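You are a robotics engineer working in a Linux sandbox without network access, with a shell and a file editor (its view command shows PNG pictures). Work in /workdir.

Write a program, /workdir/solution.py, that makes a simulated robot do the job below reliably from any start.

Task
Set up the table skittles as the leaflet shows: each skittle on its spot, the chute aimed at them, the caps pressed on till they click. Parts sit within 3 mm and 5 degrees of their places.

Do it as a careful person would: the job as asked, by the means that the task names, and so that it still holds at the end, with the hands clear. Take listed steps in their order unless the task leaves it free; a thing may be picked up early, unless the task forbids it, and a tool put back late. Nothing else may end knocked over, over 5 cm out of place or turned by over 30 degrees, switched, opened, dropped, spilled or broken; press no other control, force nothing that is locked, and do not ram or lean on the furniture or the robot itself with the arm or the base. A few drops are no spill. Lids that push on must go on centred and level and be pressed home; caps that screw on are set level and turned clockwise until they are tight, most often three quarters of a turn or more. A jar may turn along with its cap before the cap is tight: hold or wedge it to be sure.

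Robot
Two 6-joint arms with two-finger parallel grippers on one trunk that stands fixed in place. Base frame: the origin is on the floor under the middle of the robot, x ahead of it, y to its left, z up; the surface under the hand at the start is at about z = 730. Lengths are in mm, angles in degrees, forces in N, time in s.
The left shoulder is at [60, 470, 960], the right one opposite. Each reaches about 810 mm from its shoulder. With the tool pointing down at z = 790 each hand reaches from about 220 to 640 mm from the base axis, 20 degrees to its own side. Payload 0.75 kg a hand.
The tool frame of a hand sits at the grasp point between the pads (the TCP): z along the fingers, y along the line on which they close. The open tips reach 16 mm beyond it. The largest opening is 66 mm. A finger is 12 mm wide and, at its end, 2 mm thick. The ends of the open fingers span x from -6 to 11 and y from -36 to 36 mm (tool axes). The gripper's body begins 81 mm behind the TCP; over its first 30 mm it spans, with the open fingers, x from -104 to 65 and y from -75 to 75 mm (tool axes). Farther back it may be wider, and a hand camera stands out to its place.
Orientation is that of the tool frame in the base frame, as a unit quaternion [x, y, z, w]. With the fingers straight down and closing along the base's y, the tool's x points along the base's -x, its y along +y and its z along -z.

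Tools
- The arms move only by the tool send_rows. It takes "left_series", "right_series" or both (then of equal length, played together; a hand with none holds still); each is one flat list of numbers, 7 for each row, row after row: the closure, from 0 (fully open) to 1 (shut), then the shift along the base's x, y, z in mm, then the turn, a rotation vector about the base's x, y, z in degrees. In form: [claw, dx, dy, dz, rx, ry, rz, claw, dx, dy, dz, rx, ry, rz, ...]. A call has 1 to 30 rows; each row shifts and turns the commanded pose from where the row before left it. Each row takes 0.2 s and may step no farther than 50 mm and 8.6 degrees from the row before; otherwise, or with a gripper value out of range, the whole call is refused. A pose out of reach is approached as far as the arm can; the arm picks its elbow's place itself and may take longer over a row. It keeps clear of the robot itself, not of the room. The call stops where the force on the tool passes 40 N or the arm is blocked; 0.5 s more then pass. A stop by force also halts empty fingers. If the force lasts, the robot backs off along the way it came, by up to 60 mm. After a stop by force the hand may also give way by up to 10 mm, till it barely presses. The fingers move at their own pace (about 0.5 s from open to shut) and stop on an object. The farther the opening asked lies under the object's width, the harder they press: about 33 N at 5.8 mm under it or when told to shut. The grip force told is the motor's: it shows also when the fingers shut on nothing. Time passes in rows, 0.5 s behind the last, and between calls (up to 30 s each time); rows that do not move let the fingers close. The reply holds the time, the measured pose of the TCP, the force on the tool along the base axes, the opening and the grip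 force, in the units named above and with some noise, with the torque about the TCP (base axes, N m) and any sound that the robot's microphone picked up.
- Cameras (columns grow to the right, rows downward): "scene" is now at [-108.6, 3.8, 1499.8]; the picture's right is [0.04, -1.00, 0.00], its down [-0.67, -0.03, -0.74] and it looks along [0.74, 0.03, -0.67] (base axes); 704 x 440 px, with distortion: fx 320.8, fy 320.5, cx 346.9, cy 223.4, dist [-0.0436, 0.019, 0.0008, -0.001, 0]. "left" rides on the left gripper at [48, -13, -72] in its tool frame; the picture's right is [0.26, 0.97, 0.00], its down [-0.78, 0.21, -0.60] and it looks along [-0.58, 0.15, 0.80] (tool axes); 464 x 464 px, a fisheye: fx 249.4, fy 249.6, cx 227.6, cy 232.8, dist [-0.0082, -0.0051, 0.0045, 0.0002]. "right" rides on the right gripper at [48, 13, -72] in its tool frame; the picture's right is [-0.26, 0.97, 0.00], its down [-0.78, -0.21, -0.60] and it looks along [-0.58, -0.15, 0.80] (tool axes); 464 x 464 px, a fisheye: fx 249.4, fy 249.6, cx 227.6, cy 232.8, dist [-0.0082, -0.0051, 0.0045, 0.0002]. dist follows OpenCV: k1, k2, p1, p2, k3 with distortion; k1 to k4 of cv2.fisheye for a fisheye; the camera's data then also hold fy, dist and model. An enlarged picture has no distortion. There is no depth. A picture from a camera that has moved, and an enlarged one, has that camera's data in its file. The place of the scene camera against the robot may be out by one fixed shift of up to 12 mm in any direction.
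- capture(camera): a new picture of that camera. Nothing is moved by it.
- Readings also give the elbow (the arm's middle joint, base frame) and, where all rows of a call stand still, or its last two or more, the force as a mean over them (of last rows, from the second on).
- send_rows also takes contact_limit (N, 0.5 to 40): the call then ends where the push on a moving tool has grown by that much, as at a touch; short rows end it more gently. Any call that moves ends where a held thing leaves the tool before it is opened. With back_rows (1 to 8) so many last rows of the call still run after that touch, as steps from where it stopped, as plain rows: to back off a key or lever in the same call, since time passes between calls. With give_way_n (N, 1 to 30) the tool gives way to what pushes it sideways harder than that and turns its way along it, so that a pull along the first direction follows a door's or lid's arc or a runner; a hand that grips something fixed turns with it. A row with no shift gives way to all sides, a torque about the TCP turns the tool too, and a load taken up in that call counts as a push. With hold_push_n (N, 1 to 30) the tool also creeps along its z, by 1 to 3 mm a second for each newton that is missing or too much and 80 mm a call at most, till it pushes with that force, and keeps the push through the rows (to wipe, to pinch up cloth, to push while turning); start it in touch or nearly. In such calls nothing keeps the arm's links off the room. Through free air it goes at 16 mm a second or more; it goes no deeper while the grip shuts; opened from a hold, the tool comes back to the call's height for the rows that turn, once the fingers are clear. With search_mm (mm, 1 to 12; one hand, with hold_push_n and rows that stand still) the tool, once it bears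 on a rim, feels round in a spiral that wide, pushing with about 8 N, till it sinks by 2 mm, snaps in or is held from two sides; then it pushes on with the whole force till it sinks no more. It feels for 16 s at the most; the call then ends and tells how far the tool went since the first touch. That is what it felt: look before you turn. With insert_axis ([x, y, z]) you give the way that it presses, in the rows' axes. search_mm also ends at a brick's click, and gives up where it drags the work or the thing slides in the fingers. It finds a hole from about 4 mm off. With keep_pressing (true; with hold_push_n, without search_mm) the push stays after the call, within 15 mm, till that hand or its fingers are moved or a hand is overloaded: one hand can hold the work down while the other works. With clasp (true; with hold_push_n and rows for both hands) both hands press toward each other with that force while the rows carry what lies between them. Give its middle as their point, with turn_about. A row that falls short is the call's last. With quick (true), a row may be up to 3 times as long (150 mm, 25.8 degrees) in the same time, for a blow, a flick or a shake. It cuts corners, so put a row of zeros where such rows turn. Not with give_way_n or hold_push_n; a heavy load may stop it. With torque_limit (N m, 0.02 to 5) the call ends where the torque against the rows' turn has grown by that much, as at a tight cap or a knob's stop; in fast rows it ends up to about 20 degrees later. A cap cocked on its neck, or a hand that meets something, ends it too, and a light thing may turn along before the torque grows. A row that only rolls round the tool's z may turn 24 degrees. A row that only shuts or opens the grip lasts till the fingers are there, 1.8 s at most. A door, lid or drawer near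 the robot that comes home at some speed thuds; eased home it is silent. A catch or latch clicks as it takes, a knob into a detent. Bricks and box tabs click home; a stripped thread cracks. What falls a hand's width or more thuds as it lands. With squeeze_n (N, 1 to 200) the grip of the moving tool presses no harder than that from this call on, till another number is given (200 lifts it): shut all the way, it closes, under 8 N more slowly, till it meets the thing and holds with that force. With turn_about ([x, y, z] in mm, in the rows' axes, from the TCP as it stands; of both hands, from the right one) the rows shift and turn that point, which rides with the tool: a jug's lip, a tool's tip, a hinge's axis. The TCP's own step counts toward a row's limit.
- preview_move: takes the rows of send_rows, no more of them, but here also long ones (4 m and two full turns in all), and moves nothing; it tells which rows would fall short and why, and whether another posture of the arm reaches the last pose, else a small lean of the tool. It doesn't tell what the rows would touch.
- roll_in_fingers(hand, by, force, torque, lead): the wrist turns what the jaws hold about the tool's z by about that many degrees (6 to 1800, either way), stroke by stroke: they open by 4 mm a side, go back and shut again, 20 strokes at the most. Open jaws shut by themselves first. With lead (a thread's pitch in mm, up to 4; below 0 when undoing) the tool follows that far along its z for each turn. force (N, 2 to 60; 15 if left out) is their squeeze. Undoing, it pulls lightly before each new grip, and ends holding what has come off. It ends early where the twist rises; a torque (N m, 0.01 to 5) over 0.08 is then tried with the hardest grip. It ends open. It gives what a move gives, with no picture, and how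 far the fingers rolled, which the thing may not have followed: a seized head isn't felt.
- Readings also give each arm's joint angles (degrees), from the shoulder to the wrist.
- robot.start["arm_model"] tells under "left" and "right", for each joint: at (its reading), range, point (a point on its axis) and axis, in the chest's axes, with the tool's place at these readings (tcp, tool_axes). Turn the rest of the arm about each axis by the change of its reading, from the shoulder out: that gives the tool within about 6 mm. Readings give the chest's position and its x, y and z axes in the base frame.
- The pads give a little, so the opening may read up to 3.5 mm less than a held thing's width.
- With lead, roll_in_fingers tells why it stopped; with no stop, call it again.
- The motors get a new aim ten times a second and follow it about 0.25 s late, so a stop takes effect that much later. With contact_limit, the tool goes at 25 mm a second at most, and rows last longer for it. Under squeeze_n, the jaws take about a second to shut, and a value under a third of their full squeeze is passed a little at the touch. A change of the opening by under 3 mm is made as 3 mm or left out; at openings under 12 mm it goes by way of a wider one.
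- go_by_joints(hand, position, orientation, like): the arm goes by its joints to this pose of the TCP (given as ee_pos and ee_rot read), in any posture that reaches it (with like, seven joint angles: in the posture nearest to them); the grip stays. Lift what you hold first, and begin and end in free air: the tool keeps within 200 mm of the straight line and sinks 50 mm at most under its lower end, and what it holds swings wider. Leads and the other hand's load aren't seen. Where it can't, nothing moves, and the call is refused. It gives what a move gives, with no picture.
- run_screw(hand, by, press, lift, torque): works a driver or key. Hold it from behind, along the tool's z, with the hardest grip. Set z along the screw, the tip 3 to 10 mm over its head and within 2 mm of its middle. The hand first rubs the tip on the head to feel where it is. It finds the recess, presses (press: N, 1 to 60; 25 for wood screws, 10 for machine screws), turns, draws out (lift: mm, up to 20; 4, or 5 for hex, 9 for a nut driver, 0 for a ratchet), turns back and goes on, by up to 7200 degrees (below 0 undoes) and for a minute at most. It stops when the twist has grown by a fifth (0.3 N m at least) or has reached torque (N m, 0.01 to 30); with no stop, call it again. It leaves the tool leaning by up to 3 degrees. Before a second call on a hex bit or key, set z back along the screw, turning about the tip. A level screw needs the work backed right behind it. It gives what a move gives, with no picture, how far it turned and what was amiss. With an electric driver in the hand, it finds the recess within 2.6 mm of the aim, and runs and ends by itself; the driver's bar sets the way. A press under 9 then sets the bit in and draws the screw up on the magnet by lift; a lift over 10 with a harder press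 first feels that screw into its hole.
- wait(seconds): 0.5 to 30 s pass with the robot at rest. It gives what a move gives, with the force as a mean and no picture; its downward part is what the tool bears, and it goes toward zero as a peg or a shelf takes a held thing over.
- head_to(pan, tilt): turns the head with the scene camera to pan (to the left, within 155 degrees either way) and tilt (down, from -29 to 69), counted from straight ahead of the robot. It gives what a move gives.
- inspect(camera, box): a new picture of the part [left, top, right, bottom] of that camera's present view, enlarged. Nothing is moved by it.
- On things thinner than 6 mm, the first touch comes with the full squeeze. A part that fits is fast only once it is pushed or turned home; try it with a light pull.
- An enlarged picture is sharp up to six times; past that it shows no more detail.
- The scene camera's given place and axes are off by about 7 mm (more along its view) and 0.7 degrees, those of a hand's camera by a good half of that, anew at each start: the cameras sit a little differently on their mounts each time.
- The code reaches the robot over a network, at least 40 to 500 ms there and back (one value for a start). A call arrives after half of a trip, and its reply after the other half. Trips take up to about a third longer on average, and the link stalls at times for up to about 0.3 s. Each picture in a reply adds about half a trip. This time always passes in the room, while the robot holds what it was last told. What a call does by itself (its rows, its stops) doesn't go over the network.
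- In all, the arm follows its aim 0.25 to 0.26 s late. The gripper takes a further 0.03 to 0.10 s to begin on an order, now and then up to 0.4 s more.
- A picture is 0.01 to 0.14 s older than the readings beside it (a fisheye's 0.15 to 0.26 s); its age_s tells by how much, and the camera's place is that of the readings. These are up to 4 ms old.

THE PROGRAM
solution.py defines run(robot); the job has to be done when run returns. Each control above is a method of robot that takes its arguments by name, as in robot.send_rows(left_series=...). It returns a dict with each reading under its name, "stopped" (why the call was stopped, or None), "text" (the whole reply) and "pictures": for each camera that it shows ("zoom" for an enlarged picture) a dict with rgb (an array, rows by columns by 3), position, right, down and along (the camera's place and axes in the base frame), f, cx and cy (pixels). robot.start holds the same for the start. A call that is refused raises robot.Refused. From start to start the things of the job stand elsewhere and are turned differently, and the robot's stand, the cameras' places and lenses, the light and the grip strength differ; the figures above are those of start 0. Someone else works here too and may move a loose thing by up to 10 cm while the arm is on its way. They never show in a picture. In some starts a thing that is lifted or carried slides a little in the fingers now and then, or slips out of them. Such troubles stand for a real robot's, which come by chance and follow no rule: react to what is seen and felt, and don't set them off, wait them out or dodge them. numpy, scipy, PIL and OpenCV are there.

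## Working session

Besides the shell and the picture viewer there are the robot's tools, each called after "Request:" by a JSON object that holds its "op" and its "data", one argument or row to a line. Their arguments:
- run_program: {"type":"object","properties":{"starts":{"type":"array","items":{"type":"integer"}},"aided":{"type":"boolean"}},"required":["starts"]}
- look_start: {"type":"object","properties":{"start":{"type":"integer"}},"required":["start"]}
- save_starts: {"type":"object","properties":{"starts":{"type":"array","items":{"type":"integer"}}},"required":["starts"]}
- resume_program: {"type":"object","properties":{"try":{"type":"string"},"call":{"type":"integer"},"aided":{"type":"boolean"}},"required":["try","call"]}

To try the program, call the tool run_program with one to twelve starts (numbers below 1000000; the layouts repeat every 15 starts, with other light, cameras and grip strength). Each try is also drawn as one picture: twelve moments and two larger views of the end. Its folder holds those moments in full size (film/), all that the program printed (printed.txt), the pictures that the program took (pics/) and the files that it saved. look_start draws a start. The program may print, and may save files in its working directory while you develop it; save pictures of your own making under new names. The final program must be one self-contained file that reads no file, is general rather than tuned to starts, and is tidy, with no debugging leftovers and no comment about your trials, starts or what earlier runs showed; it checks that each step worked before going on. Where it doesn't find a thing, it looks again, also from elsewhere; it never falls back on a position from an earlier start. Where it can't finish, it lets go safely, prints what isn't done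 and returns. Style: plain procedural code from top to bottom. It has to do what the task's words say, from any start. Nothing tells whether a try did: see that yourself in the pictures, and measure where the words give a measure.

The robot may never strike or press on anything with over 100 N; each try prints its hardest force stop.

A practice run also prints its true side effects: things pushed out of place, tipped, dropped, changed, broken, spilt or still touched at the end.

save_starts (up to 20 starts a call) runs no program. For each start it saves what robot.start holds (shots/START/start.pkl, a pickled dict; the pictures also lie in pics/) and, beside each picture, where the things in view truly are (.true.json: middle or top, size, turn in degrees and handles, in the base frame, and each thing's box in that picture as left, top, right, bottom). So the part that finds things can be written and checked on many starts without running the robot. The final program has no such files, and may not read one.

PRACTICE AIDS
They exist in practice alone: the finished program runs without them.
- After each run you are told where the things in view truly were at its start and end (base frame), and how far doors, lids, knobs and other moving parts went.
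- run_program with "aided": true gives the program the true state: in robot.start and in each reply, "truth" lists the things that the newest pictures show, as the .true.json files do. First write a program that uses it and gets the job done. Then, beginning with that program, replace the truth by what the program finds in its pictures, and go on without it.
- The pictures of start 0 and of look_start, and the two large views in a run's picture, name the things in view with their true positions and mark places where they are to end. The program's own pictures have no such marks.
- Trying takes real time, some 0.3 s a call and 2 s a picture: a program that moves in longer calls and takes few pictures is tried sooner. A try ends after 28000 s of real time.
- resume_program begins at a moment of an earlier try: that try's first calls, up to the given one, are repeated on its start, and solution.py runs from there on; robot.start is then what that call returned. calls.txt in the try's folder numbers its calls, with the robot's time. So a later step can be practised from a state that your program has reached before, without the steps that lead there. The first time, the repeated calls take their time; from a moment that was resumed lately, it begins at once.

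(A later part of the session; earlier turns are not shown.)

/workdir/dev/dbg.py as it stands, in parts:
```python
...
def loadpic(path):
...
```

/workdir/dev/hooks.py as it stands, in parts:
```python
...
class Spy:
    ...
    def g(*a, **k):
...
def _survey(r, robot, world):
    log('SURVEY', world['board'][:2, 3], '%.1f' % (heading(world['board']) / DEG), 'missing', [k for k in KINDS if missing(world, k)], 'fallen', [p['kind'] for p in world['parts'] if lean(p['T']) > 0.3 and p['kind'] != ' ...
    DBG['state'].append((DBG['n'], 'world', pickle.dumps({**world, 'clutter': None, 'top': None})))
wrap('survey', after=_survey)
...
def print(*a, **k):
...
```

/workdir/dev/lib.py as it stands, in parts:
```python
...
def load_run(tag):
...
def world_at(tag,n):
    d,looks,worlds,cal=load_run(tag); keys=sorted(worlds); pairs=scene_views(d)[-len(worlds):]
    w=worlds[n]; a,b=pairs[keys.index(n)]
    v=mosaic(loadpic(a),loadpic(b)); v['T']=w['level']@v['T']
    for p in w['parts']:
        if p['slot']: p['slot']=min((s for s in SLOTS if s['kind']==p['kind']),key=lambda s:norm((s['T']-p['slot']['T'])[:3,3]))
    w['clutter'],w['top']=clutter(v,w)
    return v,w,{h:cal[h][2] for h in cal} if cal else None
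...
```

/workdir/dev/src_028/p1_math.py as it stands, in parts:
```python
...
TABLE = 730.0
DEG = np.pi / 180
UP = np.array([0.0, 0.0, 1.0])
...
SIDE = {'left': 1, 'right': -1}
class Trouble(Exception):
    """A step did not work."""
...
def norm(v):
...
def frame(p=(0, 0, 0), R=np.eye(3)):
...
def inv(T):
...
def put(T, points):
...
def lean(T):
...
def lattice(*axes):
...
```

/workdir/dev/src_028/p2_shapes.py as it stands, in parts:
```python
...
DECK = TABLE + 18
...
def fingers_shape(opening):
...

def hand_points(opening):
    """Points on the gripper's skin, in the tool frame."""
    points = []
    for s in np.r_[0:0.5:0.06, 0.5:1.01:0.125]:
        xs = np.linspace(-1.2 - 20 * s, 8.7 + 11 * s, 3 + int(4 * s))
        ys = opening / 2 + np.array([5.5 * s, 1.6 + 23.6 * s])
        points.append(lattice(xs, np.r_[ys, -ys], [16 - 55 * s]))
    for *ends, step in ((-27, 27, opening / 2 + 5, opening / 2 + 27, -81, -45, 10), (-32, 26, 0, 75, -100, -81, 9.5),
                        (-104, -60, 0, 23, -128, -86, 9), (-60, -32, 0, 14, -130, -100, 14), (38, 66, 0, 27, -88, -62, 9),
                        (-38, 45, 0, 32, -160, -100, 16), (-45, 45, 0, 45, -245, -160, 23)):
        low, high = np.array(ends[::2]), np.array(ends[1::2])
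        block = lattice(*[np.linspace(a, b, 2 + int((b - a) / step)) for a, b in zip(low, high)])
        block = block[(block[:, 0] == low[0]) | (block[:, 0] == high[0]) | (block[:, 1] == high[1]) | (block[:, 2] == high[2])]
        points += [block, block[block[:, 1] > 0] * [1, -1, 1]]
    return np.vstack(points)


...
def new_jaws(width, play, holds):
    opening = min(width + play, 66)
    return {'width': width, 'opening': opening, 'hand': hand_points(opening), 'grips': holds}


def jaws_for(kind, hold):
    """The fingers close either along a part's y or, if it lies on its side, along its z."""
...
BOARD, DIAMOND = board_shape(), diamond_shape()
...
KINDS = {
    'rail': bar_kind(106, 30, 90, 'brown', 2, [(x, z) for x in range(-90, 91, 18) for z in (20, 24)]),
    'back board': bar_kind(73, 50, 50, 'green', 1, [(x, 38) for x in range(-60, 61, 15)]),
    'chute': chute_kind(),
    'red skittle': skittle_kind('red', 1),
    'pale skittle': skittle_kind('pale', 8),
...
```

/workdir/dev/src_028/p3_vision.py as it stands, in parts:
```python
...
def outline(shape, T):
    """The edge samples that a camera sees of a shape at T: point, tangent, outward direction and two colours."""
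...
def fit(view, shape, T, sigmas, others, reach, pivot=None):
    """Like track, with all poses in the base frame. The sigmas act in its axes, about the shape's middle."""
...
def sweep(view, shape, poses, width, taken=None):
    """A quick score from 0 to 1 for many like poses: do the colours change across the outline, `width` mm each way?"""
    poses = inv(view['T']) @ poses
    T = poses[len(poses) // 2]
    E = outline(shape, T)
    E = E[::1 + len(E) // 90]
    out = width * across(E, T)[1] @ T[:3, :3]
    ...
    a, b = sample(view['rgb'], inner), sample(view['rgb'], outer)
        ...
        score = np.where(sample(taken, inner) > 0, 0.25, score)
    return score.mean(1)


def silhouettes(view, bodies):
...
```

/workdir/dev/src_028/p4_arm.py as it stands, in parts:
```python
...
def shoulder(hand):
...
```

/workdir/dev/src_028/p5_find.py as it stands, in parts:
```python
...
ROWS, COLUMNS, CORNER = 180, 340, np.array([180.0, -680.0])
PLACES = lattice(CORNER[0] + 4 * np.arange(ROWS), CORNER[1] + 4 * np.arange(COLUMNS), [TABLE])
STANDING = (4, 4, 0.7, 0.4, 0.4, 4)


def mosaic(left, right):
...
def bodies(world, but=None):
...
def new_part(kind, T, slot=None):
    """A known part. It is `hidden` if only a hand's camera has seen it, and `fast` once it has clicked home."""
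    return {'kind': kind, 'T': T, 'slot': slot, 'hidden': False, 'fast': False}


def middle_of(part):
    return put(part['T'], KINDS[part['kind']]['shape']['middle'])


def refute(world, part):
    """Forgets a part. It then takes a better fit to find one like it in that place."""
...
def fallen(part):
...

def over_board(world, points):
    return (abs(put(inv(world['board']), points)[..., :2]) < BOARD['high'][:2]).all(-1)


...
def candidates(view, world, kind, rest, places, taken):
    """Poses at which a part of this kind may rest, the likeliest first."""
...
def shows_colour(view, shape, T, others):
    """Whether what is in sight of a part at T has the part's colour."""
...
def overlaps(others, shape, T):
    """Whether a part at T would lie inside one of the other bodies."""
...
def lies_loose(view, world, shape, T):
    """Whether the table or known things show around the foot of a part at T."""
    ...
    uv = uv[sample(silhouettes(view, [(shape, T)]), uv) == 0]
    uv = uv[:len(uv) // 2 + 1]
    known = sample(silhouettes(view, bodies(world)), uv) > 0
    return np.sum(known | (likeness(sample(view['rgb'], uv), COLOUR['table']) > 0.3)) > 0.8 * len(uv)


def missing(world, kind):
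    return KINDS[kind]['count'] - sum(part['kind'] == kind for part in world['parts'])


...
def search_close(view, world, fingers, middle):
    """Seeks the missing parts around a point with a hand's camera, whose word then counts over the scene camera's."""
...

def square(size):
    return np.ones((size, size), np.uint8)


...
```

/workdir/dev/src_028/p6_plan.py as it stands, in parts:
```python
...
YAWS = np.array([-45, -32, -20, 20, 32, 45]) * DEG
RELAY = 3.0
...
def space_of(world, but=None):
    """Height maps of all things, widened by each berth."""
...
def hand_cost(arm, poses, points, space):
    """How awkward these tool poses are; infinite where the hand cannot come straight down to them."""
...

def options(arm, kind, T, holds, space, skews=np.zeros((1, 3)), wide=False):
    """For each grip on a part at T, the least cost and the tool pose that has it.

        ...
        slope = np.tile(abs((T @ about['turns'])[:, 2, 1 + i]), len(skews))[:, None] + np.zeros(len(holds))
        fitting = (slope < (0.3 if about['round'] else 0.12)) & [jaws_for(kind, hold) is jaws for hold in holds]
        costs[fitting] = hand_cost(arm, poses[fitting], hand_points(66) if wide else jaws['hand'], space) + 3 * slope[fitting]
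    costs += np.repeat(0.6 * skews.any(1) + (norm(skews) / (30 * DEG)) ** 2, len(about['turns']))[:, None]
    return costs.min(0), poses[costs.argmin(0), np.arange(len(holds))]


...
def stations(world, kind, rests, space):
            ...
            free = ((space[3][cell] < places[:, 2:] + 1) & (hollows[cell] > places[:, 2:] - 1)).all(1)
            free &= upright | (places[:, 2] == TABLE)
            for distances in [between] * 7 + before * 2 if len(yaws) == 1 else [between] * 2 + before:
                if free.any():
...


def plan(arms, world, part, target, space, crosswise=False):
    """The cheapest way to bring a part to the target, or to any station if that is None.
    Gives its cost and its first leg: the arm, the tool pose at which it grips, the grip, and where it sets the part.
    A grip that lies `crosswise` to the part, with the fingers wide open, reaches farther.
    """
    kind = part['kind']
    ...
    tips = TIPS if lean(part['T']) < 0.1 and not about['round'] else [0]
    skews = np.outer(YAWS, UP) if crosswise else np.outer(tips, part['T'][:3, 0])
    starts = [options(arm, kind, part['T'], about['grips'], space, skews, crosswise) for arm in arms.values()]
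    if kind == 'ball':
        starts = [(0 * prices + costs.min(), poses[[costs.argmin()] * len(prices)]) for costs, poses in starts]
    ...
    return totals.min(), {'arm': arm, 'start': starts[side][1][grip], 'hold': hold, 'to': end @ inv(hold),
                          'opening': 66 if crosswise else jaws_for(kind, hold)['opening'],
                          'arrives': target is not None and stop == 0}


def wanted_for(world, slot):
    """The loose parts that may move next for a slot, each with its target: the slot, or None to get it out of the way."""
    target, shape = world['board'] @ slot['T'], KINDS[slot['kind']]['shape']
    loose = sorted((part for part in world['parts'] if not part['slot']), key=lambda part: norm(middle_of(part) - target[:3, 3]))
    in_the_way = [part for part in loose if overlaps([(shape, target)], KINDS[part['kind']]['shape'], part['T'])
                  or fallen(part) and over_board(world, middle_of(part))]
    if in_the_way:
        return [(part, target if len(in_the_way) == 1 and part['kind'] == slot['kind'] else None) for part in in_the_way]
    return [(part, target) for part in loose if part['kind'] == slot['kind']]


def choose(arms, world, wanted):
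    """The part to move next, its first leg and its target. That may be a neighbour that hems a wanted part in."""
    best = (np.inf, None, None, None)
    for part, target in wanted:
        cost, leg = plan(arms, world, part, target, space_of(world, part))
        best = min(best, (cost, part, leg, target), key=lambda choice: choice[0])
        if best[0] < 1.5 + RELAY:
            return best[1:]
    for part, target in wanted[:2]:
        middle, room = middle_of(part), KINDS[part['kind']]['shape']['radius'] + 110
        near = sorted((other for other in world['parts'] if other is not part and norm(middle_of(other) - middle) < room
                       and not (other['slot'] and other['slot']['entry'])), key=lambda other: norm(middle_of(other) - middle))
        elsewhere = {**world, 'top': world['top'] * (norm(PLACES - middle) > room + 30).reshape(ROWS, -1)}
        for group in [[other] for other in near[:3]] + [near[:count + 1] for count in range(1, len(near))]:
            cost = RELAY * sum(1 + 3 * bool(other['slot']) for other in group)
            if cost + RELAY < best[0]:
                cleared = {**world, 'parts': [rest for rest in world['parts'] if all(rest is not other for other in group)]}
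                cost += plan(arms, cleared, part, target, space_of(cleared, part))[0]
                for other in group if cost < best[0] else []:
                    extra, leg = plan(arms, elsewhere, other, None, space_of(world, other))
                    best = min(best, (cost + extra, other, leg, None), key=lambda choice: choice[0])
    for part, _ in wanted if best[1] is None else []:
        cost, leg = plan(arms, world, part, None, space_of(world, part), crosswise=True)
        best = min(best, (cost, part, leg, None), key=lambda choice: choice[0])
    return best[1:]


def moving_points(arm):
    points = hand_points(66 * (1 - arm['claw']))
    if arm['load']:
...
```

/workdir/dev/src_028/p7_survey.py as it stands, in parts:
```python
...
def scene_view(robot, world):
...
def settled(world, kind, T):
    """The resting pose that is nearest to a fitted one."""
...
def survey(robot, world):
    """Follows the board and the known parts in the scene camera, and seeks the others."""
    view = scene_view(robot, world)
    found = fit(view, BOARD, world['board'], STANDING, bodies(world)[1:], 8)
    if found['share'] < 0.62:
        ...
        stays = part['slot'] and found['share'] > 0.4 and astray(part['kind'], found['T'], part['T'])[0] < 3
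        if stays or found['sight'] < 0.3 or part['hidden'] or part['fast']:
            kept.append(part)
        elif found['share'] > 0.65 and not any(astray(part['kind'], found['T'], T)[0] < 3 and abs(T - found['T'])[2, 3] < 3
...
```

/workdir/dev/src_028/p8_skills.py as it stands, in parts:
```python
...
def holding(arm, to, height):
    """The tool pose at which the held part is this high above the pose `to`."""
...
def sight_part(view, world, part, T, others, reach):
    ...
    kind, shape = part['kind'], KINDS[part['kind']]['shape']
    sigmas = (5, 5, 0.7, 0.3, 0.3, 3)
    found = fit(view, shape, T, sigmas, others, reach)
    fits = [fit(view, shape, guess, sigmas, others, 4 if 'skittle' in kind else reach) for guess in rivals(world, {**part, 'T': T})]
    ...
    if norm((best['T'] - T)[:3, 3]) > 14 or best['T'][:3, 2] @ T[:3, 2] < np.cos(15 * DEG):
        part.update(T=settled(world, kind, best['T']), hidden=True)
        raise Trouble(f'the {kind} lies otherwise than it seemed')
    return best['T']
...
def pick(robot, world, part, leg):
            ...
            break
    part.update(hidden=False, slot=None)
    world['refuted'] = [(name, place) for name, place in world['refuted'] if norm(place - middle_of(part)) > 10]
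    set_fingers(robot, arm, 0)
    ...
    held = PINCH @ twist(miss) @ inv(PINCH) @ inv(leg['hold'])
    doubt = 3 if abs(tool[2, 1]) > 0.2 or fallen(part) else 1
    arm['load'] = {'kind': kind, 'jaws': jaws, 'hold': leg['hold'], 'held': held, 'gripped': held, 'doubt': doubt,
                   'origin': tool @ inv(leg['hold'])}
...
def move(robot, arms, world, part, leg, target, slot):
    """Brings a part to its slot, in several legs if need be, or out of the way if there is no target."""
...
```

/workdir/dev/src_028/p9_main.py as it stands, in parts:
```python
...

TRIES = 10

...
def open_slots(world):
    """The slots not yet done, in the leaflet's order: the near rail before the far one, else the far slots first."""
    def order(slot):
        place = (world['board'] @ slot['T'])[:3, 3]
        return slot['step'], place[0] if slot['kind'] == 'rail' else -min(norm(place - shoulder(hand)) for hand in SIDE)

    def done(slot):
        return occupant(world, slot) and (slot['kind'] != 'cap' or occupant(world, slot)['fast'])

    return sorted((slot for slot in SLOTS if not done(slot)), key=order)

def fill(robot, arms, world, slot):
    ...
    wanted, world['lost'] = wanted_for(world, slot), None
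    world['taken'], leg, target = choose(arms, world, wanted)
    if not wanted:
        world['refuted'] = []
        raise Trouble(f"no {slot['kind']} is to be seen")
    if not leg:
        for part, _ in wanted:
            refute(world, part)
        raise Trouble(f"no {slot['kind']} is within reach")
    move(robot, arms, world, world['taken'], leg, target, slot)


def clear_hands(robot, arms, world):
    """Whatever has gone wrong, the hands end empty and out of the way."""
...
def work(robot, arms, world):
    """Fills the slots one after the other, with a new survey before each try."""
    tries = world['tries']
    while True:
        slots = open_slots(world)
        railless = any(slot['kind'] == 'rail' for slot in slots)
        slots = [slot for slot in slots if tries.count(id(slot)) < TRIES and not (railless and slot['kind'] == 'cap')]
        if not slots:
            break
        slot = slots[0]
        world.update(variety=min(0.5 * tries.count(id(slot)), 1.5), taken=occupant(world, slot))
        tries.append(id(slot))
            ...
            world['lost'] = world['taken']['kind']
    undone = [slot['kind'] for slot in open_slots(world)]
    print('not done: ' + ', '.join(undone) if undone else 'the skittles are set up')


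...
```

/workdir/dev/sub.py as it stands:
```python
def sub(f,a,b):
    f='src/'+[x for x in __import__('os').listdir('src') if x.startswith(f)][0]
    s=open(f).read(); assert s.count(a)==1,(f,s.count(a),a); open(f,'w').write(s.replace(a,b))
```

View /workdir/v/see.jpg

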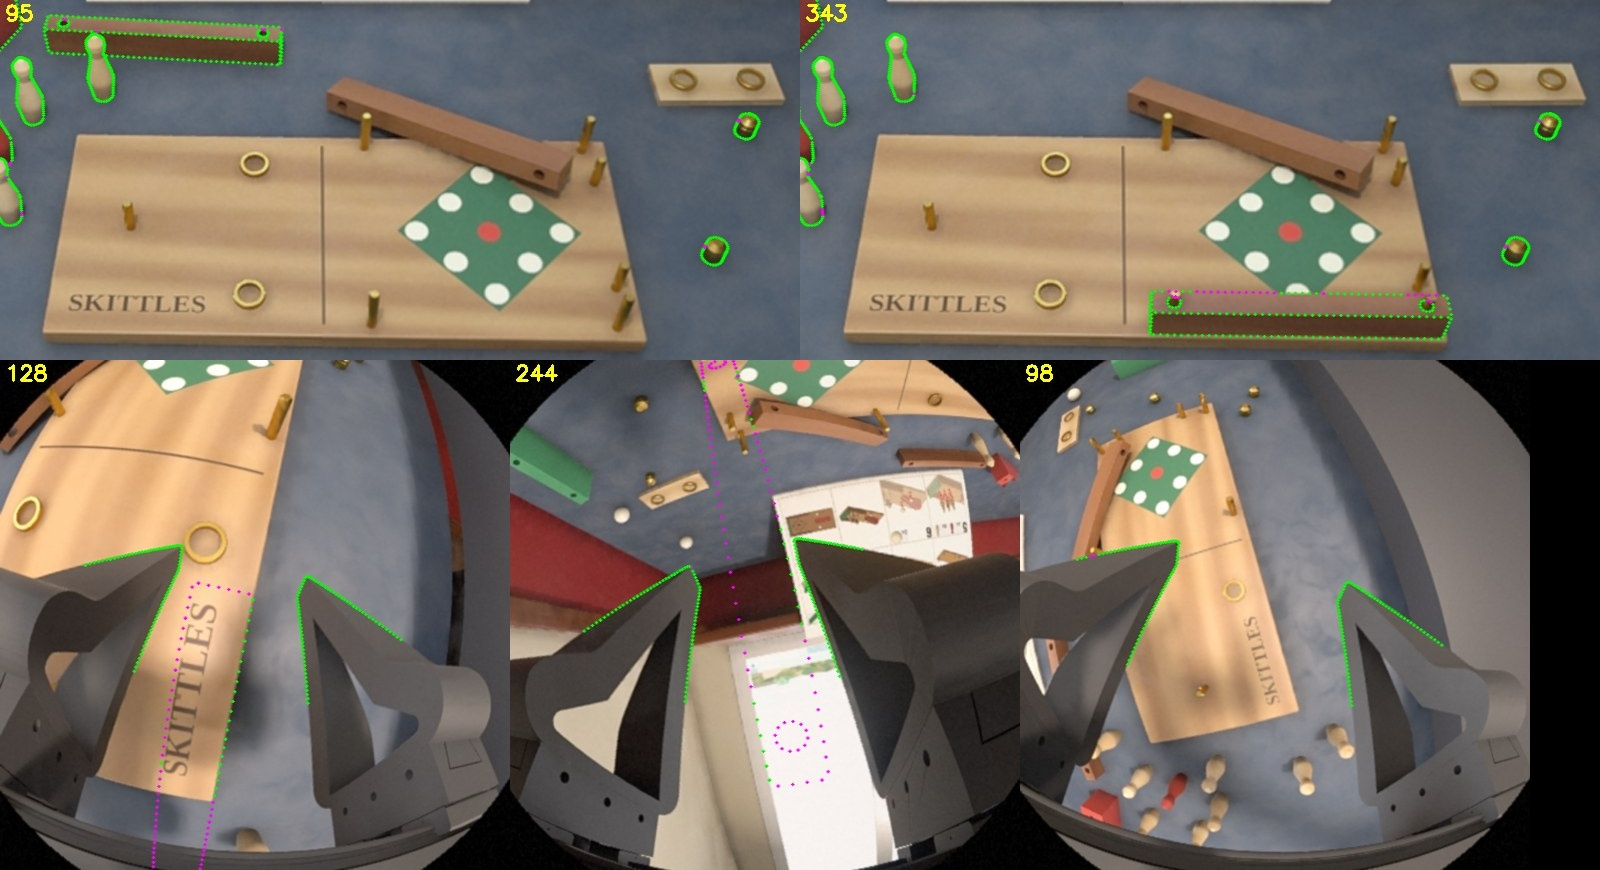

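```bash
cd /workdir && export OMP_NUM_THREADS=1 OPENBLAS_NUM_THREADS=1 && cat > dev/e29.py <<'EOF'
exec(open('dev/sub.py').read())
# sweep guard
sub('p3',"""    return score.mean(1)
""","""    return score.sum(1) / max(len(E), 1)
""")
# parts
sub('p5','''    """A known part. It is `hidden` if only a hand's camera has seen it, and `fast` once it has clicked home."""
    return {'kind': kind, 'T': T, 'slot': slot, 'hidden': False, 'fast': False}
''','''    """A known part.

    It is `hidden` if only a hand's camera has seen it, `hemmed` while others are moved to free it,
    and `fast` once it has clicked home.
    """
    return {'kind': kind, 'T': T, 'slot': slot, 'hidden': False, 'hemmed': False, 'fast': False}
''')
sub('p5','''STANDING = (4, 4, 0.7, 0.4, 0.4, 4)
''','''STANDING = (4, 4, 0.7, 0.4, 0.4, 4)
PROPPED = (8, 8, 8, 8, 8, 5)  # for a part that may lie aslant, with one end on something
''')
sub('p5','''    uv = uv[:len(uv) // 2 + 1]
''','''    uv = uv if lean(T) > 0.3 else uv[:len(uv) // 2 + 1]
''')
sub('p5','''def missing(world, kind):''','''def belied(world, kind, T, others):
    """Whether the scene camera has a clear view of this place on the board, and shows no such part there."""
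    found = fit(world['view'], KINDS[kind]['shape'], T, STANDING, others, 6)
    return over_board(world, T[:3, 3]) and found['sight'] > 0.4 and found['share'] < 0.3


def missing(world, kind):''')
sub('p7','''    view = scene_view(robot, world)
    found = fit(view, BOARD''','''    view = world['view'] = scene_view(robot, world)
    found = fit(view, BOARD''')
EOF
python dev/e29.py && sed -i "s/w\['clutter'\],w\['top'\]=clutter(v,w)/w['clutter'],w['top']=clutter(v,w); w['view']=v; [p.setdefault('hemmed',False) for p in w['parts']]/" dev/lib.py dev/t26.py && sed -i "s/'clutter': None, 'top': None/'clutter': None, 'top': None, 'view': None/" dev/hooks.py && cat dev/load.py | head -20 && cat > dev/t82.py <<'EOF'
# ghosts found by the hand cameras in look_around, and the scene camera's share for them
exec(open('dev/lib.py').read())
import time
tag=sys.argv[1]; d,looks,worlds,cal=load_run(tag)
for s in map(int,sys.argv[2:]):
    v,w,arms=world_at(tag,s); nxt=min([k for k in worlds if k>s]+[1e9])
    for n in [n for n in sorted(looks) if s<n<nxt]:
        p,T,items=looks[n]; vv=loadpic(p); vv['T']=T
        fing=(fingers_shape(items[0][1]),T@items[0][2])
        aim=T[:3,3]+T[:3,2]*(TABLE-T[2,3])/T[2,2]
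        ww={**w,'parts':list(w['parts'])}; t=time.time()
        search_close(vv,ww,fing,aim)
        for q in ww['parts'][len(w['parts']):]:
            sh=KINDS[q['kind']]['shape']; f=fit(vv,sh,q['T'],STANDING,[*bodies(w),fing],4); g=fit(v,sh,q['T'],STANDING,bodies(w),6)
            print(n,aim[:2].round(),q['kind'],middle_of(q).round(),'up',q['T'][2,:3].round(2),'hand %.2f %.2f sweep %.2f scene %.2f %.2f'%(f['share'],f['sight'],sweep(vv,sh,q['T'][None],2.2)[0],g['share'],g['sight']),'%.0fs'%(time.time()-t),flush=True)
EOF
(python dev/t82.py 028_start153 1652 1675 1708 1729 1750 1771 1792 1117 > /tmp/a.txt & python dev/t82.py 028_start155 1020 > /tmp/b.txt; python dev/t82.py 028_start147 95 209 >> /tmp/b.txt; wait); cat /tmp/a.txt /tmp/b.txt
```

```text
import pickle,glob,time,sys,json
for f in sorted(glob.glob('src/p*.py'))+['dev/dbg.py']: exec(compile(open(f).read(),f,'exec'))
np.set_printoptions(suppress=True,linewidth=200,precision=2)
1662 [498.  63.] ball [466.  81. 762.] up [0. 0. 1.] hand 0.98 0.36 sweep 0.47 scene 0.00 1.00 0s
1685 [498.  63.] ball [467.  97. 762.] up [0. 0. 1.] hand 0.79 0.69 sweep 0.69 scene 0.00 1.00 1s
1718 [499.  64.] ball [467.  98. 762.] up [ 0. -0.  1.] hand 0.84 0.65 sweep 0.61 scene 0.00 1.00 1s
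1760 [498.  63.] ball [467.  98. 762.] up [ 0. -0.  1.] hand 0.80 0.69 sweep 0.68 scene 0.00 1.00 1s
1152 [498. -61.] pale skittle [ 595. -111.  757.] up [-1.   -0.   -0.08] hand 0.99 1.00 sweep 0.92 scene 0.80 0.80 5s
1030 [498.  61.] ball [347.  -1. 762.] up [-0. -0.  1.] hand 0.84 0.48 sweep 0.82 scene 0.01 0.65 1s
1059 [ 491. -187.] ball [ 474. -206.  762.] up [ 0. -0.  1.] hand 0.97 0.55 sweep 0.68 scene 0.75 1.00 0s
122 [328. -61.] rail [343.  50. 757.] up [-0.  1. -0.] hand 0.90 0.64 sweep 0.56 scene 0.13 1.00 2s
236 [330. -62.] rail [341. -24. 850.] up [ 1.   -0.    0.01] hand 0.80 0.64 sweep 0.58 scene 0.05 0.96 16s
```

```bash
cd /workdir && export OMP_NUM_THREADS=1 OPENBLAS_NUM_THREADS=1 && cat > dev/e30.py <<'EOF'
exec(open('dev/sub.py').read())
s=open('src/p5_find.py').read()
a=s.index('def belied('); b=s.index('def square(')
s=s[:a]+'''def belied(world, kind, T, others):
    """Whether the scene camera has a clear view of this place on the board, and shows no such part there."""
    if not over_board(world, T[:3, 3]):
        return False
    found = fit(world['view'], KINDS[kind]['shape'], T, STANDING, others, 6)
    return found['sight'] > 0.4 and found['share'] < 0.3


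def missing(world, kind):
    return KINDS[kind]['count'] - sum(part['kind'] == kind for part in world['parts'])


def search_parts(view, world, kind, rest, places, screens, least, sigmas):
    """Adds the parts of this kind that rest so at these places and show at least that share of their outline."""
    shape, tried, level = KINDS[kind]['shape'], [], sigmas is STANDING
    nudges = frame(lattice(np.arange(-24.0, 25, 2), [0], [0]))
    for T in candidates(view, world, kind, rest, places, silhouettes(view, [*bodies(world)[1:], *screens])):
        middle, others = put(T, shape['middle']), [*bodies(world), *screens]
        if not missing(world, kind) or len(tried) > 30:
            break
        if any(norm(middle - other) < 0.3 * shape['radius'] + 4 for other in tried) or level and overlaps(others, shape, T):
            continue
        tried.append(middle)
        found = fit(view, shape, T, sigmas, others if level else others[1:], 6 if level else 14)
        if not KINDS[kind]['round']:
            poses = found['T'] @ nudges
            found = fit(view, shape, poses[sweep(view, shape, poses, 1.5).argmax()], sigmas, others, 5)
        doubts = sum(name == kind and norm(middle - place) < 10 for name, place in world['refuted'])
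        doubts += kind == 'pale skittle' and over_board(world, middle)  # the wood's marks may look like one
        if found['share'] < least + 0.12 * doubts - 0.18 * (kind == 'cap') or found['sight'] < 0.35:
            continue
        T = found['T']
        if level and overlaps(others, shape, T) or not shows_colour(view, shape, T, others) or belied(world, kind, T, bodies(world)):
            continue
        if not KINDS[kind]['round'] or lies_loose(view, world, shape, T):
            world['parts'].append(new_part(kind, T))


def search_missing(view, world, region, passes, screens=(), sigmas=STANDING):
    """Seeks the missing parts, on the table before on the board. A pass is a way to rest and the least share."""
    aboard = over_board(world, region)
    for way, least in passes:
        for places in (region[~aboard], region[aboard] + (DECK - TABLE) * UP):
            known = None
            while known != len(world['parts']) and len(places):
                known = len(world['parts'])
                for kind, about in KINDS.items():
                    if way < len(about['rests']) and missing(world, kind):
                        search_parts(view, world, kind, about['rests'][way], places, screens, least, sigmas)


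def search_close(view, world, fingers, middle):
    """Seeks the missing parts around a point with a hand's camera, whose word then counts over the scene camera's."""
    known, refuted = len(world['parts']), world['refuted']
    world['refuted'] = []
    region = PLACES[norm((PLACES - middle)[:, :2]) < 170]
    search_missing(view, world, region, [(way, least) for least in (0.9, 0.8) for way in range(4)], [fingers])
    search_missing(view, world, region, [(way, 0.85) for way in range(3)], [fingers], PROPPED)
    world['refuted'] = refuted
    for part in world['parts'][known:]:
        part['hidden'] = True


'''+s[b:]
open('src/p5_find.py','w').write(s)
EOF
python dev/e30.py; (python dev/t82.py 028_start147 95 > /tmp/a.txt & python dev/t82.py 028_start147 249 > /tmp/b.txt; wait); cat /tmp/a.txt /tmp/b.txt
```

```text
122 [328. -61.] rail [343.  50. 757.] up [-0.  1. -0.] hand 0.90 0.64 sweep 0.56 scene 0.13 1.00 2s
286 [ 498. -252.] rail [ 516. -135.  756.] up [-0.14  0.97 -0.22] hand 0.99 0.91 sweep 0.87 scene 0.96 0.99 12s
313 [315.   8.] rail [ 333. -118.  781.] up [ 0.02  1.   -0.01] hand 1.00 0.57 sweep 0.67 scene 0.08 1.00 18s
320 [315.  -9.] rail [ 329. -120.  757.] up [ 0.  1. -0.] hand 0.99 0.57 sweep 0.70 scene 0.31 0.99 4s
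322 [318. -13.] rail [ 331. -124.  756.] up [-0.  1.  0.] hand 0.99 0.55 sweep 0.68 scene 0.31 0.99 5s
328 [316. -10.] rail [ 330. -121.  758.] up [ 0.  1. -0.] hand 0.99 0.58 sweep 0.69 scene 0.30 0.99 5s
330 [318. -16.] rail [ 328. -154.  744.] up [ 0.    1.   -0.03] hand 0.94 0.51 sweep 0.53 scene 0.26 0.94 14s
338 [318. -18.] rail [ 337. -137.  742.] up [-0.1   0.99  0.05] hand 0.92 0.46 sweep 0.53 scene 0.31 0.88 16s
```

```bash
cd /workdir && export OMP_NUM_THREADS=1 OPENBLAS_NUM_THREADS=1 && cat > dev/e31.py <<'EOF'
exec(open('dev/sub.py').read())
sub('p5','''def over_board(world, points):
    return (abs(put(inv(world['board']), points)[..., :2]) < BOARD['high'][:2]).all(-1)
''','''def propped(kind, T):
    """Whether a part with flat faces lies on none of them."""
    return not KINDS[kind]['round'] and abs(T[2, :3]).max() < np.cos(3 * DEG)


def over_board(world, points, margin=0):
    return (abs(put(inv(world['board']), points)[..., :2]) < BOARD['high'][:2] + margin).all(-1)
''')
sub('p5','''def belied(world, kind, T, others):
    """Whether the scene camera has a clear view of this place on the board, and shows no such part there."""
    if not over_board(world, T[:3, 3]):
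        return False
    found = fit(world['view'], KINDS[kind]['shape'], T, STANDING, others, 6)
    return found['sight'] > 0.4 and found['share'] < 0.3
''','''def belied(world, part):
    """Whether the scene camera has a clear view of a part's place on or by the board, and does not show it there."""
    found = fit(world['view'], KINDS[part['kind']]['shape'], part['T'], STANDING, bodies(world, part), 6)
    return over_board(world, middle_of(part), 25) and found['sight'] > 0.4 and found['share'] < 0.35
''')
sub('p5','''        T = found['T']
        if level and overlaps(others, shape, T) or not shows_colour(view, shape, T, others) or belied(world, kind, T, bodies(world)):
            continue
        if not KINDS[kind]['round'] or lies_loose(view, world, shape, T):
            world['parts'].append(new_part(kind, T))
''','''        part = new_part(kind, found['T'])
        if level and overlaps(others, shape, part['T']) or not shows_colour(view, shape, part['T'], others):
            continue
        if (not KINDS[kind]['round'] or lies_loose(view, world, shape, part['T'])) and not belied(world, part):
            world['parts'].append(part)
''')
sub('p5','''                    if way < len(about['rests']) and missing(world, kind):
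''','''                    if way < len(about['rests']) and missing(world, kind) and (sigmas is STANDING or not about['round']):
''')
sub('p7','''        if stays or found['sight'] < 0.3 or part['hidden'] or part['fast']:
''','''        if stays or found['sight'] < 0.3 or part['fast'] or part['hidden'] and not belied(world, part):
''')
# picking a propped part
sub('p8','''    sigmas = (5, 5, 0.7, 0.3, 0.3, 3)
''','''    sigmas = PROPPED if propped(kind, T) else (5, 5, 0.7, 0.3, 0.3, 3)
''')
sub('p8','''        part.update(T=settled(world, kind, best['T']), hidden=True)
''','''        part.update(T=best['T'] if propped(kind, T) else settled(world, kind, best['T']), hidden=True)
''')
sub('p8','''    part.update(hidden=False, slot=None)
''','''    part.update(hidden=False, hemmed=False, slot=None)
''')
sub('p8','''    doubt = 3 if abs(tool[2, 1]) > 0.2 or fallen(part) else 1
''','''    doubt = 3 if abs(tool[2, 1]) > 0.2 or fallen(part) or propped(kind, T) else 1
''')
# planning
sub('p6','''def options(arm, kind, T, holds, space, skews=np.zeros((1, 3)), wide=False):''','''def opening_for(jaws, style):
    return {'plain': jaws['opening'], 'narrow': min(jaws['width'] + 10, 66), 'crosswise': 66}[style]


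def options(arm, kind, T, holds, space, skews=np.zeros((1, 3)), style='plain'):''')
sub('p6','''        fitting = (slope < (0.3 if about['round'] else 0.12)) & [jaws_for(kind, hold) is jaws for hold in holds]
        costs[fitting] = hand_cost(arm, poses[fitting], hand_points(66) if wide else jaws['hand'], space) + 3 * slope[fitting]
''','''        fitting = (slope < (0.3 if about['round'] else 0.6)) & [jaws_for(kind, hold) is jaws for hold in holds]
        costs[fitting] = hand_cost(arm, poses[fitting], hand_points(opening_for(jaws, style)), space) + 3 * slope[fitting]
''')
sub('p6','''            free &= upright | (places[:, 2] == TABLE)
''','''            free &= (upright and kind != 'ball') | (places[:, 2] == TABLE)
''')
sub('p6','''def plan(arms, world, part, target, space, crosswise=False):''','''def plan(arms, world, part, target, space, style='plain'):''')
sub('p6','''    A grip that lies `crosswise` to the part, with the fingers wide open, reaches farther.
''','''    A grip in the 'narrow' style needs less room, and one that lies 'crosswise' to the part reaches farther.
''')
sub('p6','''    skews = np.outer(YAWS, UP) if crosswise else np.outer(tips, part['T'][:3, 0])
    starts = [options(arm, kind, part['T'], about['grips'], space, skews, crosswise) for arm in arms.values()]
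''','''    skews = np.outer(YAWS, UP) if style == 'crosswise' else np.outer(tips, part['T'][:3, 0])
    starts = [options(arm, kind, part['T'], about['grips'], space, skews, style) for arm in arms.values()]
''')
sub('p6','''                          'opening': 66 if crosswise else jaws_for(kind, hold)['opening'],
                          'arrives': target is not None and stop == 0}
''','''                          'opening': opening_for(jaws_for(kind, hold), style), 'arrives': target is not None and stop == 0}
''')
s=open('src/p6_plan.py').read()
a=s.index('def wanted_for('); b=s.index('def moving_points(')
s=s[:a]+'''def wanted_for(world, slot):
    """The loose parts that may move next for a slot, each with its target: the slot, or None to get it out of the way.

    What has been dropped comes first, before more parts are set up round it.
    """
    target, shape = world['board'] @ slot['T'], KINDS[slot['kind']]['shape']
    loose = sorted((part for part in world['parts'] if not part['slot']), key=lambda part: norm(middle_of(part) - target[:3, 3]))
    in_the_way = [part for part in loose if part['hemmed'] or overlaps([(shape, target)], KINDS[part['kind']]['shape'], part['T'])
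                  or (fallen(part) or part['kind'] == 'ball') and over_board(world, middle_of(part), 15 * fallen(part))]
    if in_the_way:
        return [(part, target if len(in_the_way) == 1 and part['kind'] == slot['kind'] else None) for part in in_the_way]
    fitting = [part for part in loose if part['kind'] == slot['kind']]
    return [(part, target) for part in list(filter(fallen, fitting)) or fitting]


def choose(arms, world, wanted, style):
    """The part to move next, its first leg, its target, and the wanted part that it hems in, if it is a neighbour."""
    best = (np.inf, None, None, None, None)
    for part, target in wanted:
        cost, leg = plan(arms, world, part, target, space_of(world, part), style)
        best = min(best, (cost, part, leg, target, None), key=lambda choice: choice[0])
        if best[0] < 1.5 + RELAY:
            return best[1:]
    for part, target in wanted[:2]:
        middle, room = middle_of(part), KINDS[part['kind']]['shape']['radius'] + 110
        near = sorted((other for other in world['parts'] if other is not part and norm(middle_of(other) - middle) < room
                       and not (other['slot'] and other['slot']['entry'])), key=lambda other: norm(middle_of(other) - middle))
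        elsewhere = {**world, 'top': world['top'] * (norm(PLACES - middle) > room + 30).reshape(ROWS, -1)}
        for group in [[other] for other in near[:3]] + [near[:count + 1] for count in range(1, len(near))]:
            cost = RELAY * sum(1 + 3 * bool(other['slot']) for other in group)
            if cost + RELAY < best[0]:
                cleared = {**world, 'parts': [rest for rest in world['parts'] if all(rest is not other for other in group)]}
                cost += plan(arms, cleared, part, target, space_of(cleared, part), style)[0]
                for other in group if cost < best[0] else []:
                    extra, leg = plan(arms, elsewhere, other, None, space_of(world, other))
                    best = min(best, (cost + extra, other, leg, None, part), key=lambda choice: choice[0])
    return best[1:]


'''+s[b:]
open('src/p6_plan.py','w').write(s)
EOF
python dev/e31.py; grep -n "'hand'\]" src/*.py | grep -v "arm\['hand'\]"; sed -n 1,30p src/p1_math.py
```

```text
src/p8_skills.py:74:    return load['seen'] and np.isfinite(hand_cost(arm, holding(arm, to, 2)[None], load['jaws']['hand'], space)[0])
"""Sets up the table skittles in the leaflet's order: rails, caps, chute, back board, skittles, balls.

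Every part is found by fitting a model of its edges to the pictures. The hand cameras steer each grip
and each placing; a part that one hand cannot take all the way is set down and taken up again.
Lengths are in mm, angles in radians, poses are 4 x 4 matrices.
"""
import cv2
import numpy as np
from scipy.ndimage import maximum_filter1d, minimum_filter1d
from scipy.optimize import least_squares
from scipy.spatial import ConvexHull
from scipy.spatial.transform import Rotation

TABLE = 730.0
DEG = np.pi / 180
UP = np.array([0.0, 0.0, 1.0])
DOWN = np.diag([-1.0, 1.0, -1.0])
SIDE = {'left': 1, 'right': -1}


class Trouble(Exception):
    """A step did not work."""


# ---------------------------------------------------------------- poses

def norm(v):
    return np.linalg.norm(v, axis=-1)
```

```bash
cd /workdir && export OMP_NUM_THREADS=1 OPENBLAS_NUM_THREADS=1 && cat > dev/e32.py <<'EOF'
exec(open('dev/sub.py').read())
sub('p5','''    """A known part.

    It is `hidden` if only a hand's camera has seen it, `hemmed` while others are moved to free it,
    and `fast` once it has clicked home.
    """
    return {'kind': kind, 'T': T, 'slot': slot, 'hidden': False, 'hemmed': False, 'fast': False}
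''','''    """A known part. It is `hidden` if only a hand's camera has seen it, and `fast` once it has clicked home."""
    return {'kind': kind, 'T': T, 'slot': slot, 'hidden': False, 'fast': False}
''')
sub('p8',"hidden=False, hemmed=False, slot=None","hidden=False, slot=None")
sub('p6',"(upright and kind != 'ball') | (places","upright | (places")
sub('p6',"""if part['hemmed'] or overlaps([(shape, target)], KINDS[part['kind']]['shape'], part['T'])
                  or (fallen(part) or part['kind'] == 'ball') and over_board(world, middle_of(part), 15 * fallen(part))]""","""if overlaps([(shape, target)], KINDS[part['kind']]['shape'], part['T'])
                  or fallen(part) and over_board(world, middle_of(part))]""")
sub('p6',"What has been dropped comes first","What has fallen comes first")
sub('p6','''    """The part to move next, its first leg, its target, and the wanted part that it hems in, if it is a neighbour."""
    best = (np.inf, None, None, None, None)
    for part, target in wanted:
        cost, leg = plan(arms, world, part, target, space_of(world, part), style)
        best = min(best, (cost, part, leg, target, None), key''','''    """The part to move next, its first leg and its target. That may be a neighbour that hems a wanted part in."""
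    best = (np.inf, None, None, None)
    wanted = [(part, None if style == 'crosswise' else target) for part, target in wanted]
    for part, target in wanted:
        cost, leg = plan(arms, world, part, target, space_of(world, part), style)
        best = min(best, (cost, part, leg, target), key''')
sub('p6',"(cost + extra, other, leg, None, part)","(cost + extra, other, leg, None)")
sub('p2',"""    opening = min(width + play, 66)
    return {'width': width, 'opening': opening, 'hand': hand_points(opening), 'grips': holds}""","""    return {'width': width, 'opening': min(width + play, 66), 'grips': holds}""")
sub('p8',"""    return load['seen'] and np.isfinite(hand_cost(arm, holding(arm, to, 2)[None], load['jaws']['hand'], space)[0])""",
"""    return load['seen'] and np.isfinite(hand_cost(arm, holding(arm, to, 2)[None], hand_points(load['jaws']['opening']), space)[0])""")
sub('p2',"def hand_points(opening):","@lru_cache\ndef hand_points(opening):")
sub('p1',"import cv2\n","from functools import lru_cache\n\nimport cv2\n")
sub('p9',"TRIES = 10","TRIES = 16")
sub('p9','''    """The slots not yet done, in the leaflet's order: the near rail before the far one, else the far slots first."""
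    def order(slot):
        place = (world['board'] @ slot['T'])[:3, 3]
        return slot['step'], place[0] if slot['kind'] == 'rail' else -min(norm(place - shoulder(hand)) for hand in SIDE)
''','''    """The slots not yet done, in the leaflet's order: the near rail before the far one, else the far slots first.

    A slot that has been begun stays first while skittles are taken away for its sake.
    """
    def order(slot):
        place = (world['board'] @ slot['T'])[:3, 3]
        rank = place[0] if slot['kind'] == 'rail' else -min(norm(place - shoulder(hand)) for hand in SIDE)
        return min(slot['step'], 5), [id(slot)] != world['tries'][-1:], slot['step'], rank
''')
sub('p9','''    world['taken'], leg, target = choose(arms, world, wanted)
    if not wanted:
        world['refuted'] = []
        raise Trouble(f"no {slot['kind']} is to be seen")
    if not leg:
        for part, _ in wanted:
            refute(world, part)
        raise Trouble(f"no {slot['kind']} is within reach")
    move(robot, arms, world, world['taken'], leg, target, slot)
''','''    if not wanted:
        world['refuted'] = []
        raise Trouble(f"no {slot['kind']} is to be seen")
    for style in ('plain', 'narrow', 'crosswise'):
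        world['taken'], leg, target = choose(arms, world, wanted, style)
        if leg:
            return move(robot, arms, world, world['taken'], leg, target, slot)
    for part, _ in wanted:
        refute(world, part)
    raise Trouble(f"no {wanted[0][0]['kind']} is within reach")
''')
sub('p9','''    tries = world['tries']
    while True:
        slots = open_slots(world)
        railless = any(slot['kind'] == 'rail' for slot in slots)
        slots = [slot for slot in slots if tries.count(id(slot)) < TRIES and not (railless and slot['kind'] == 'cap')]
        if not slots:
            break
        slot = slots[0]
''','''    tries, slots = world['tries'], open_slots(world)
    while slots and tries.count(id(slots[0])) < TRIES:
        slot = slots[0]
''')
sub('p9','''    undone = [slot['kind'] for slot in open_slots(world)]
    print('not done: ' + ', '.join(undone) if undone else 'the skittles are set up')
''','''        slots = open_slots(world)
    print('not done: ' + ', '.join(slot['kind'] for slot in slots) if slots else 'the skittles are set up')
''')
EOF
python dev/e32.py; sed -i "s/; \[p.setdefault('hemmed',False) for p in w\['parts'\]\]//" dev/lib.py dev/t26.py; grep -n "hand_points" src/*.py; cat dev/t17.py dev/t14.py dev/mkresume.py dev/drop.py
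```

```text
src/p2_shapes.py:189:def hand_points(opening):
src/p6_plan.py:82:        costs[fitting] = hand_cost(arm, poses[fitting], hand_points(opening_for(jaws, style)), space) + 3 * slope[fitting]
src/p6_plan.py:206:    points = hand_points(66 * (1 - arm['claw']))
src/p7_survey.py:110:    skin = put(poses, hand_points(66)[::3])
src/p8_skills.py:74:    return load['seen'] and np.isfinite(hand_cost(arm, holding(arm, to, 2)[None], hand_points(load['jaws']['opening']), space)[0])
exec(open('dev/load.py').read()); exec(open('dev/sv.py').read())
def fake_arm(h,shift,rng,sd): return dict(hand=h,base=frame(shift),offsets=rng.normal(0,sd,6)*DEG,tool=np.eye(4),mount=frame([48,-13*SIDE[h],-72]),claw=0,load=None)
for s in sys.argv[2:]:
    v,world=pickle.load(open(f'dev/w{s}.pkl','rb')); t0=time.time(); B=world['board']; rng=np.random.default_rng(int(s))
    world.update(variety=0)
    shift=(B[:3,3]-survey_data(s)[1][0]['centre'])*[1,1,0]
    arms={h:fake_arm(h,shift,rng,float(sys.argv[1])) for h in SIDE}
    out=[]
    for sl in open_slots(world):
      for rep in range(4):
        part,leg,target=choose(arms,world,wanted_for(world,sl))
        if not leg: out.append(sl['kind'][:4]+':FAIL'); break
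        space=space_of(world,part); n=0; c0=plan(arms,world,part,target,space)[0]
        while True:
            n+=1; part['T']=leg['to']
            if leg['arrives'] or n>3 or target is None: break
            c,leg=plan(arms,world,part,target,space)
        if c0-3*(n-1)>2.5 or target is None: out.append('%s%s:%.1f/%d'%('AWAY ' if target is None else '',part['kind'][:4],c0-3*(n-1),n))
        if target is not None: part['slot']=sl; break
    print(s,'%.0fs'%(time.time()-t0),[(a['offsets'][1:3]/DEG).round().tolist() for a in arms.values()],' '.join(out),flush=True)
exec(open('dev/load.py').read()); exec(open('dev/sv.py').read())
NAMES={'side rail':'rail','green back board':'back board','red chute':'chute','cream ball':'ball'}
for s in map(int,sys.argv[1:]):
    v,truth=survey_data(s); t0=time.time()
    f=search_board(v)
    B=frame([*f['T'][:2,3],DECK],rot(2,heading(f['T']))); v['T']=B@inv(f['T'])@v['T']
    world=dict(board=B,parts=[],refuted=[])
    search_missing(v,world,PLACES,((0, 0.88), (0, 0.74), (1, 0.74), (2, 0.74), (3, 0.74))); dt=time.time()-t0
    A=[];Bp=[];miss=[]
    for t in truth[1:]:
        k=NAMES.get(t['name'],t['name']); c=[put(p['T'],KINDS[k]['shape']['middle']) for p in world['parts'] if p['kind']==k]
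        c=min(c,key=lambda c:norm(c-t['centre']),default=np.zeros(3))
        if norm(c-t['centre'])<35: A.append(c[:2]);Bp.append(t['centre'][:2])
        else: miss.append(k)
    A=np.array(A);Bp=np.array(Bp); M=np.linalg.lstsq(np.c_[A,np.ones(len(A))],Bp,rcond=None)[0]; res=norm(np.c_[A,np.ones(len(A))]@M-Bp)
    sh=[fit(v,KINDS[p['kind']]['shape'],p['T'],STANDING,bodies(world,p),3)['share'] for p in world['parts']]
    print(s,'t %.0f board %.2f'%(dt,f['share']),'miss',miss,[k for k in KINDS if missing(world,k)],'shift',(A-Bp).mean(0),'raw dev %.1f affine res %.1f'%(norm(A-Bp-(A-Bp).mean(0)).max(),res.max()),'minshare %.2f'%min(sh),[p['T'][:2,3].round().astype(int).tolist() for p in world['parts'] if p['kind']=='cap'],flush=True)
    world['clutter'],world['top']=clutter(v,world)
    pickle.dump((v,world),open(f'dev/w{s}.pkl','wb'))
# usage: mkresume.py RUN SURVEYCALL [body.py] -> dev/_resume.py ; resume the run at SURVEYCALL
import pickle,sys,glob,base64,zlib
d=sorted(glob.glob('runs/'+sys.argv[1]+'*'))[0]; st,cal=pickle.load(open(d+'/state.pkl','rb'))
w=[pickle.loads(s[2]) for s in st if isinstance(s[1],str) and s[0]==int(sys.argv[2])][0]
blob=base64.b64encode(zlib.compress(pickle.dumps((w,{h:c[2] for h,c in cal.items()},{h:(None,None,c[2]) for h,c in cal.items()})))).decode()
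body=open(sys.argv[3]).read() if len(sys.argv)>3 else 'def resumed(robot, arms, world): work(robot, arms, world)\n'
open('dev/_resume.py','w').write(f'''
import base64, zlib
{body}
def _run(robot):
    world, arms, DBG['cal'] = pickle.loads(zlib.decompress(base64.b64decode({blob!r})))
    DBG['n'] = {sys.argv[2]}
    world['tries'] = []; world.pop('taken', None)
    for part in world['parts']:
        if part['slot']: part['slot'] = next(s for s in SLOTS if s['kind'] == part['kind'] and np.allclose(s['T'], part['slot']['T'], atol=1.5))
    for arm in arms.values():
        arm.update(load=None); take_reading(arm, robot.start); arm['claw'] = 1 - arm['opening'] / 66; anchor(robot, arm)
    survey(robot, world)
    resumed(robot, arms, world)
''')


# practice only: lets go of loads in mid carry, to exercise the recovery
import random
DROP = dict(rng=None, n=0)
P_DROP = {'rail': .35, 'back board': .45, 'chute': .4, 'cap': .15, 'ball': .3, 'pale skittle': .09, 'red skittle': .09}
_lower0 = lower
def lower(robot, arm, T, height, approach=(), learn=0.5):
    if DROP['rng'] is None: DROP['rng'] = random.Random(int(robot.start['left_ee_pos'][0] * 10 + robot.start['right_ee_pos'][1] * 1000) + int(robot.start['pictures']['scene']['rgb'].sum()))
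    load = arm['load']
    if load and len(approach) > 4 and DROP['n'] < 6 and DROP['rng'].random() < P_DROP[load['kind']]:
        DROP['n'] += 1
        k = DROP['rng'].randrange(2, len(approach))
        glide(robot, arm, list(approach[:k]))
        P = load_pose(arm); log('DROP', load['kind'], P[:3, 3] - TABLE * UP)
        arm['claw'] = 1 - min(arm['opening'] + 8, 66) / 66
        try:
            glide(robot, arm, list(approach[k:k + 1]))
        finally:
            arm['claw'] = 1
        set_fingers(robot, arm, 0)
        raise Trouble(f"(practice drop of the {load['kind']})")
    return _lower0(robot, arm, T, height, approach, learn)
```

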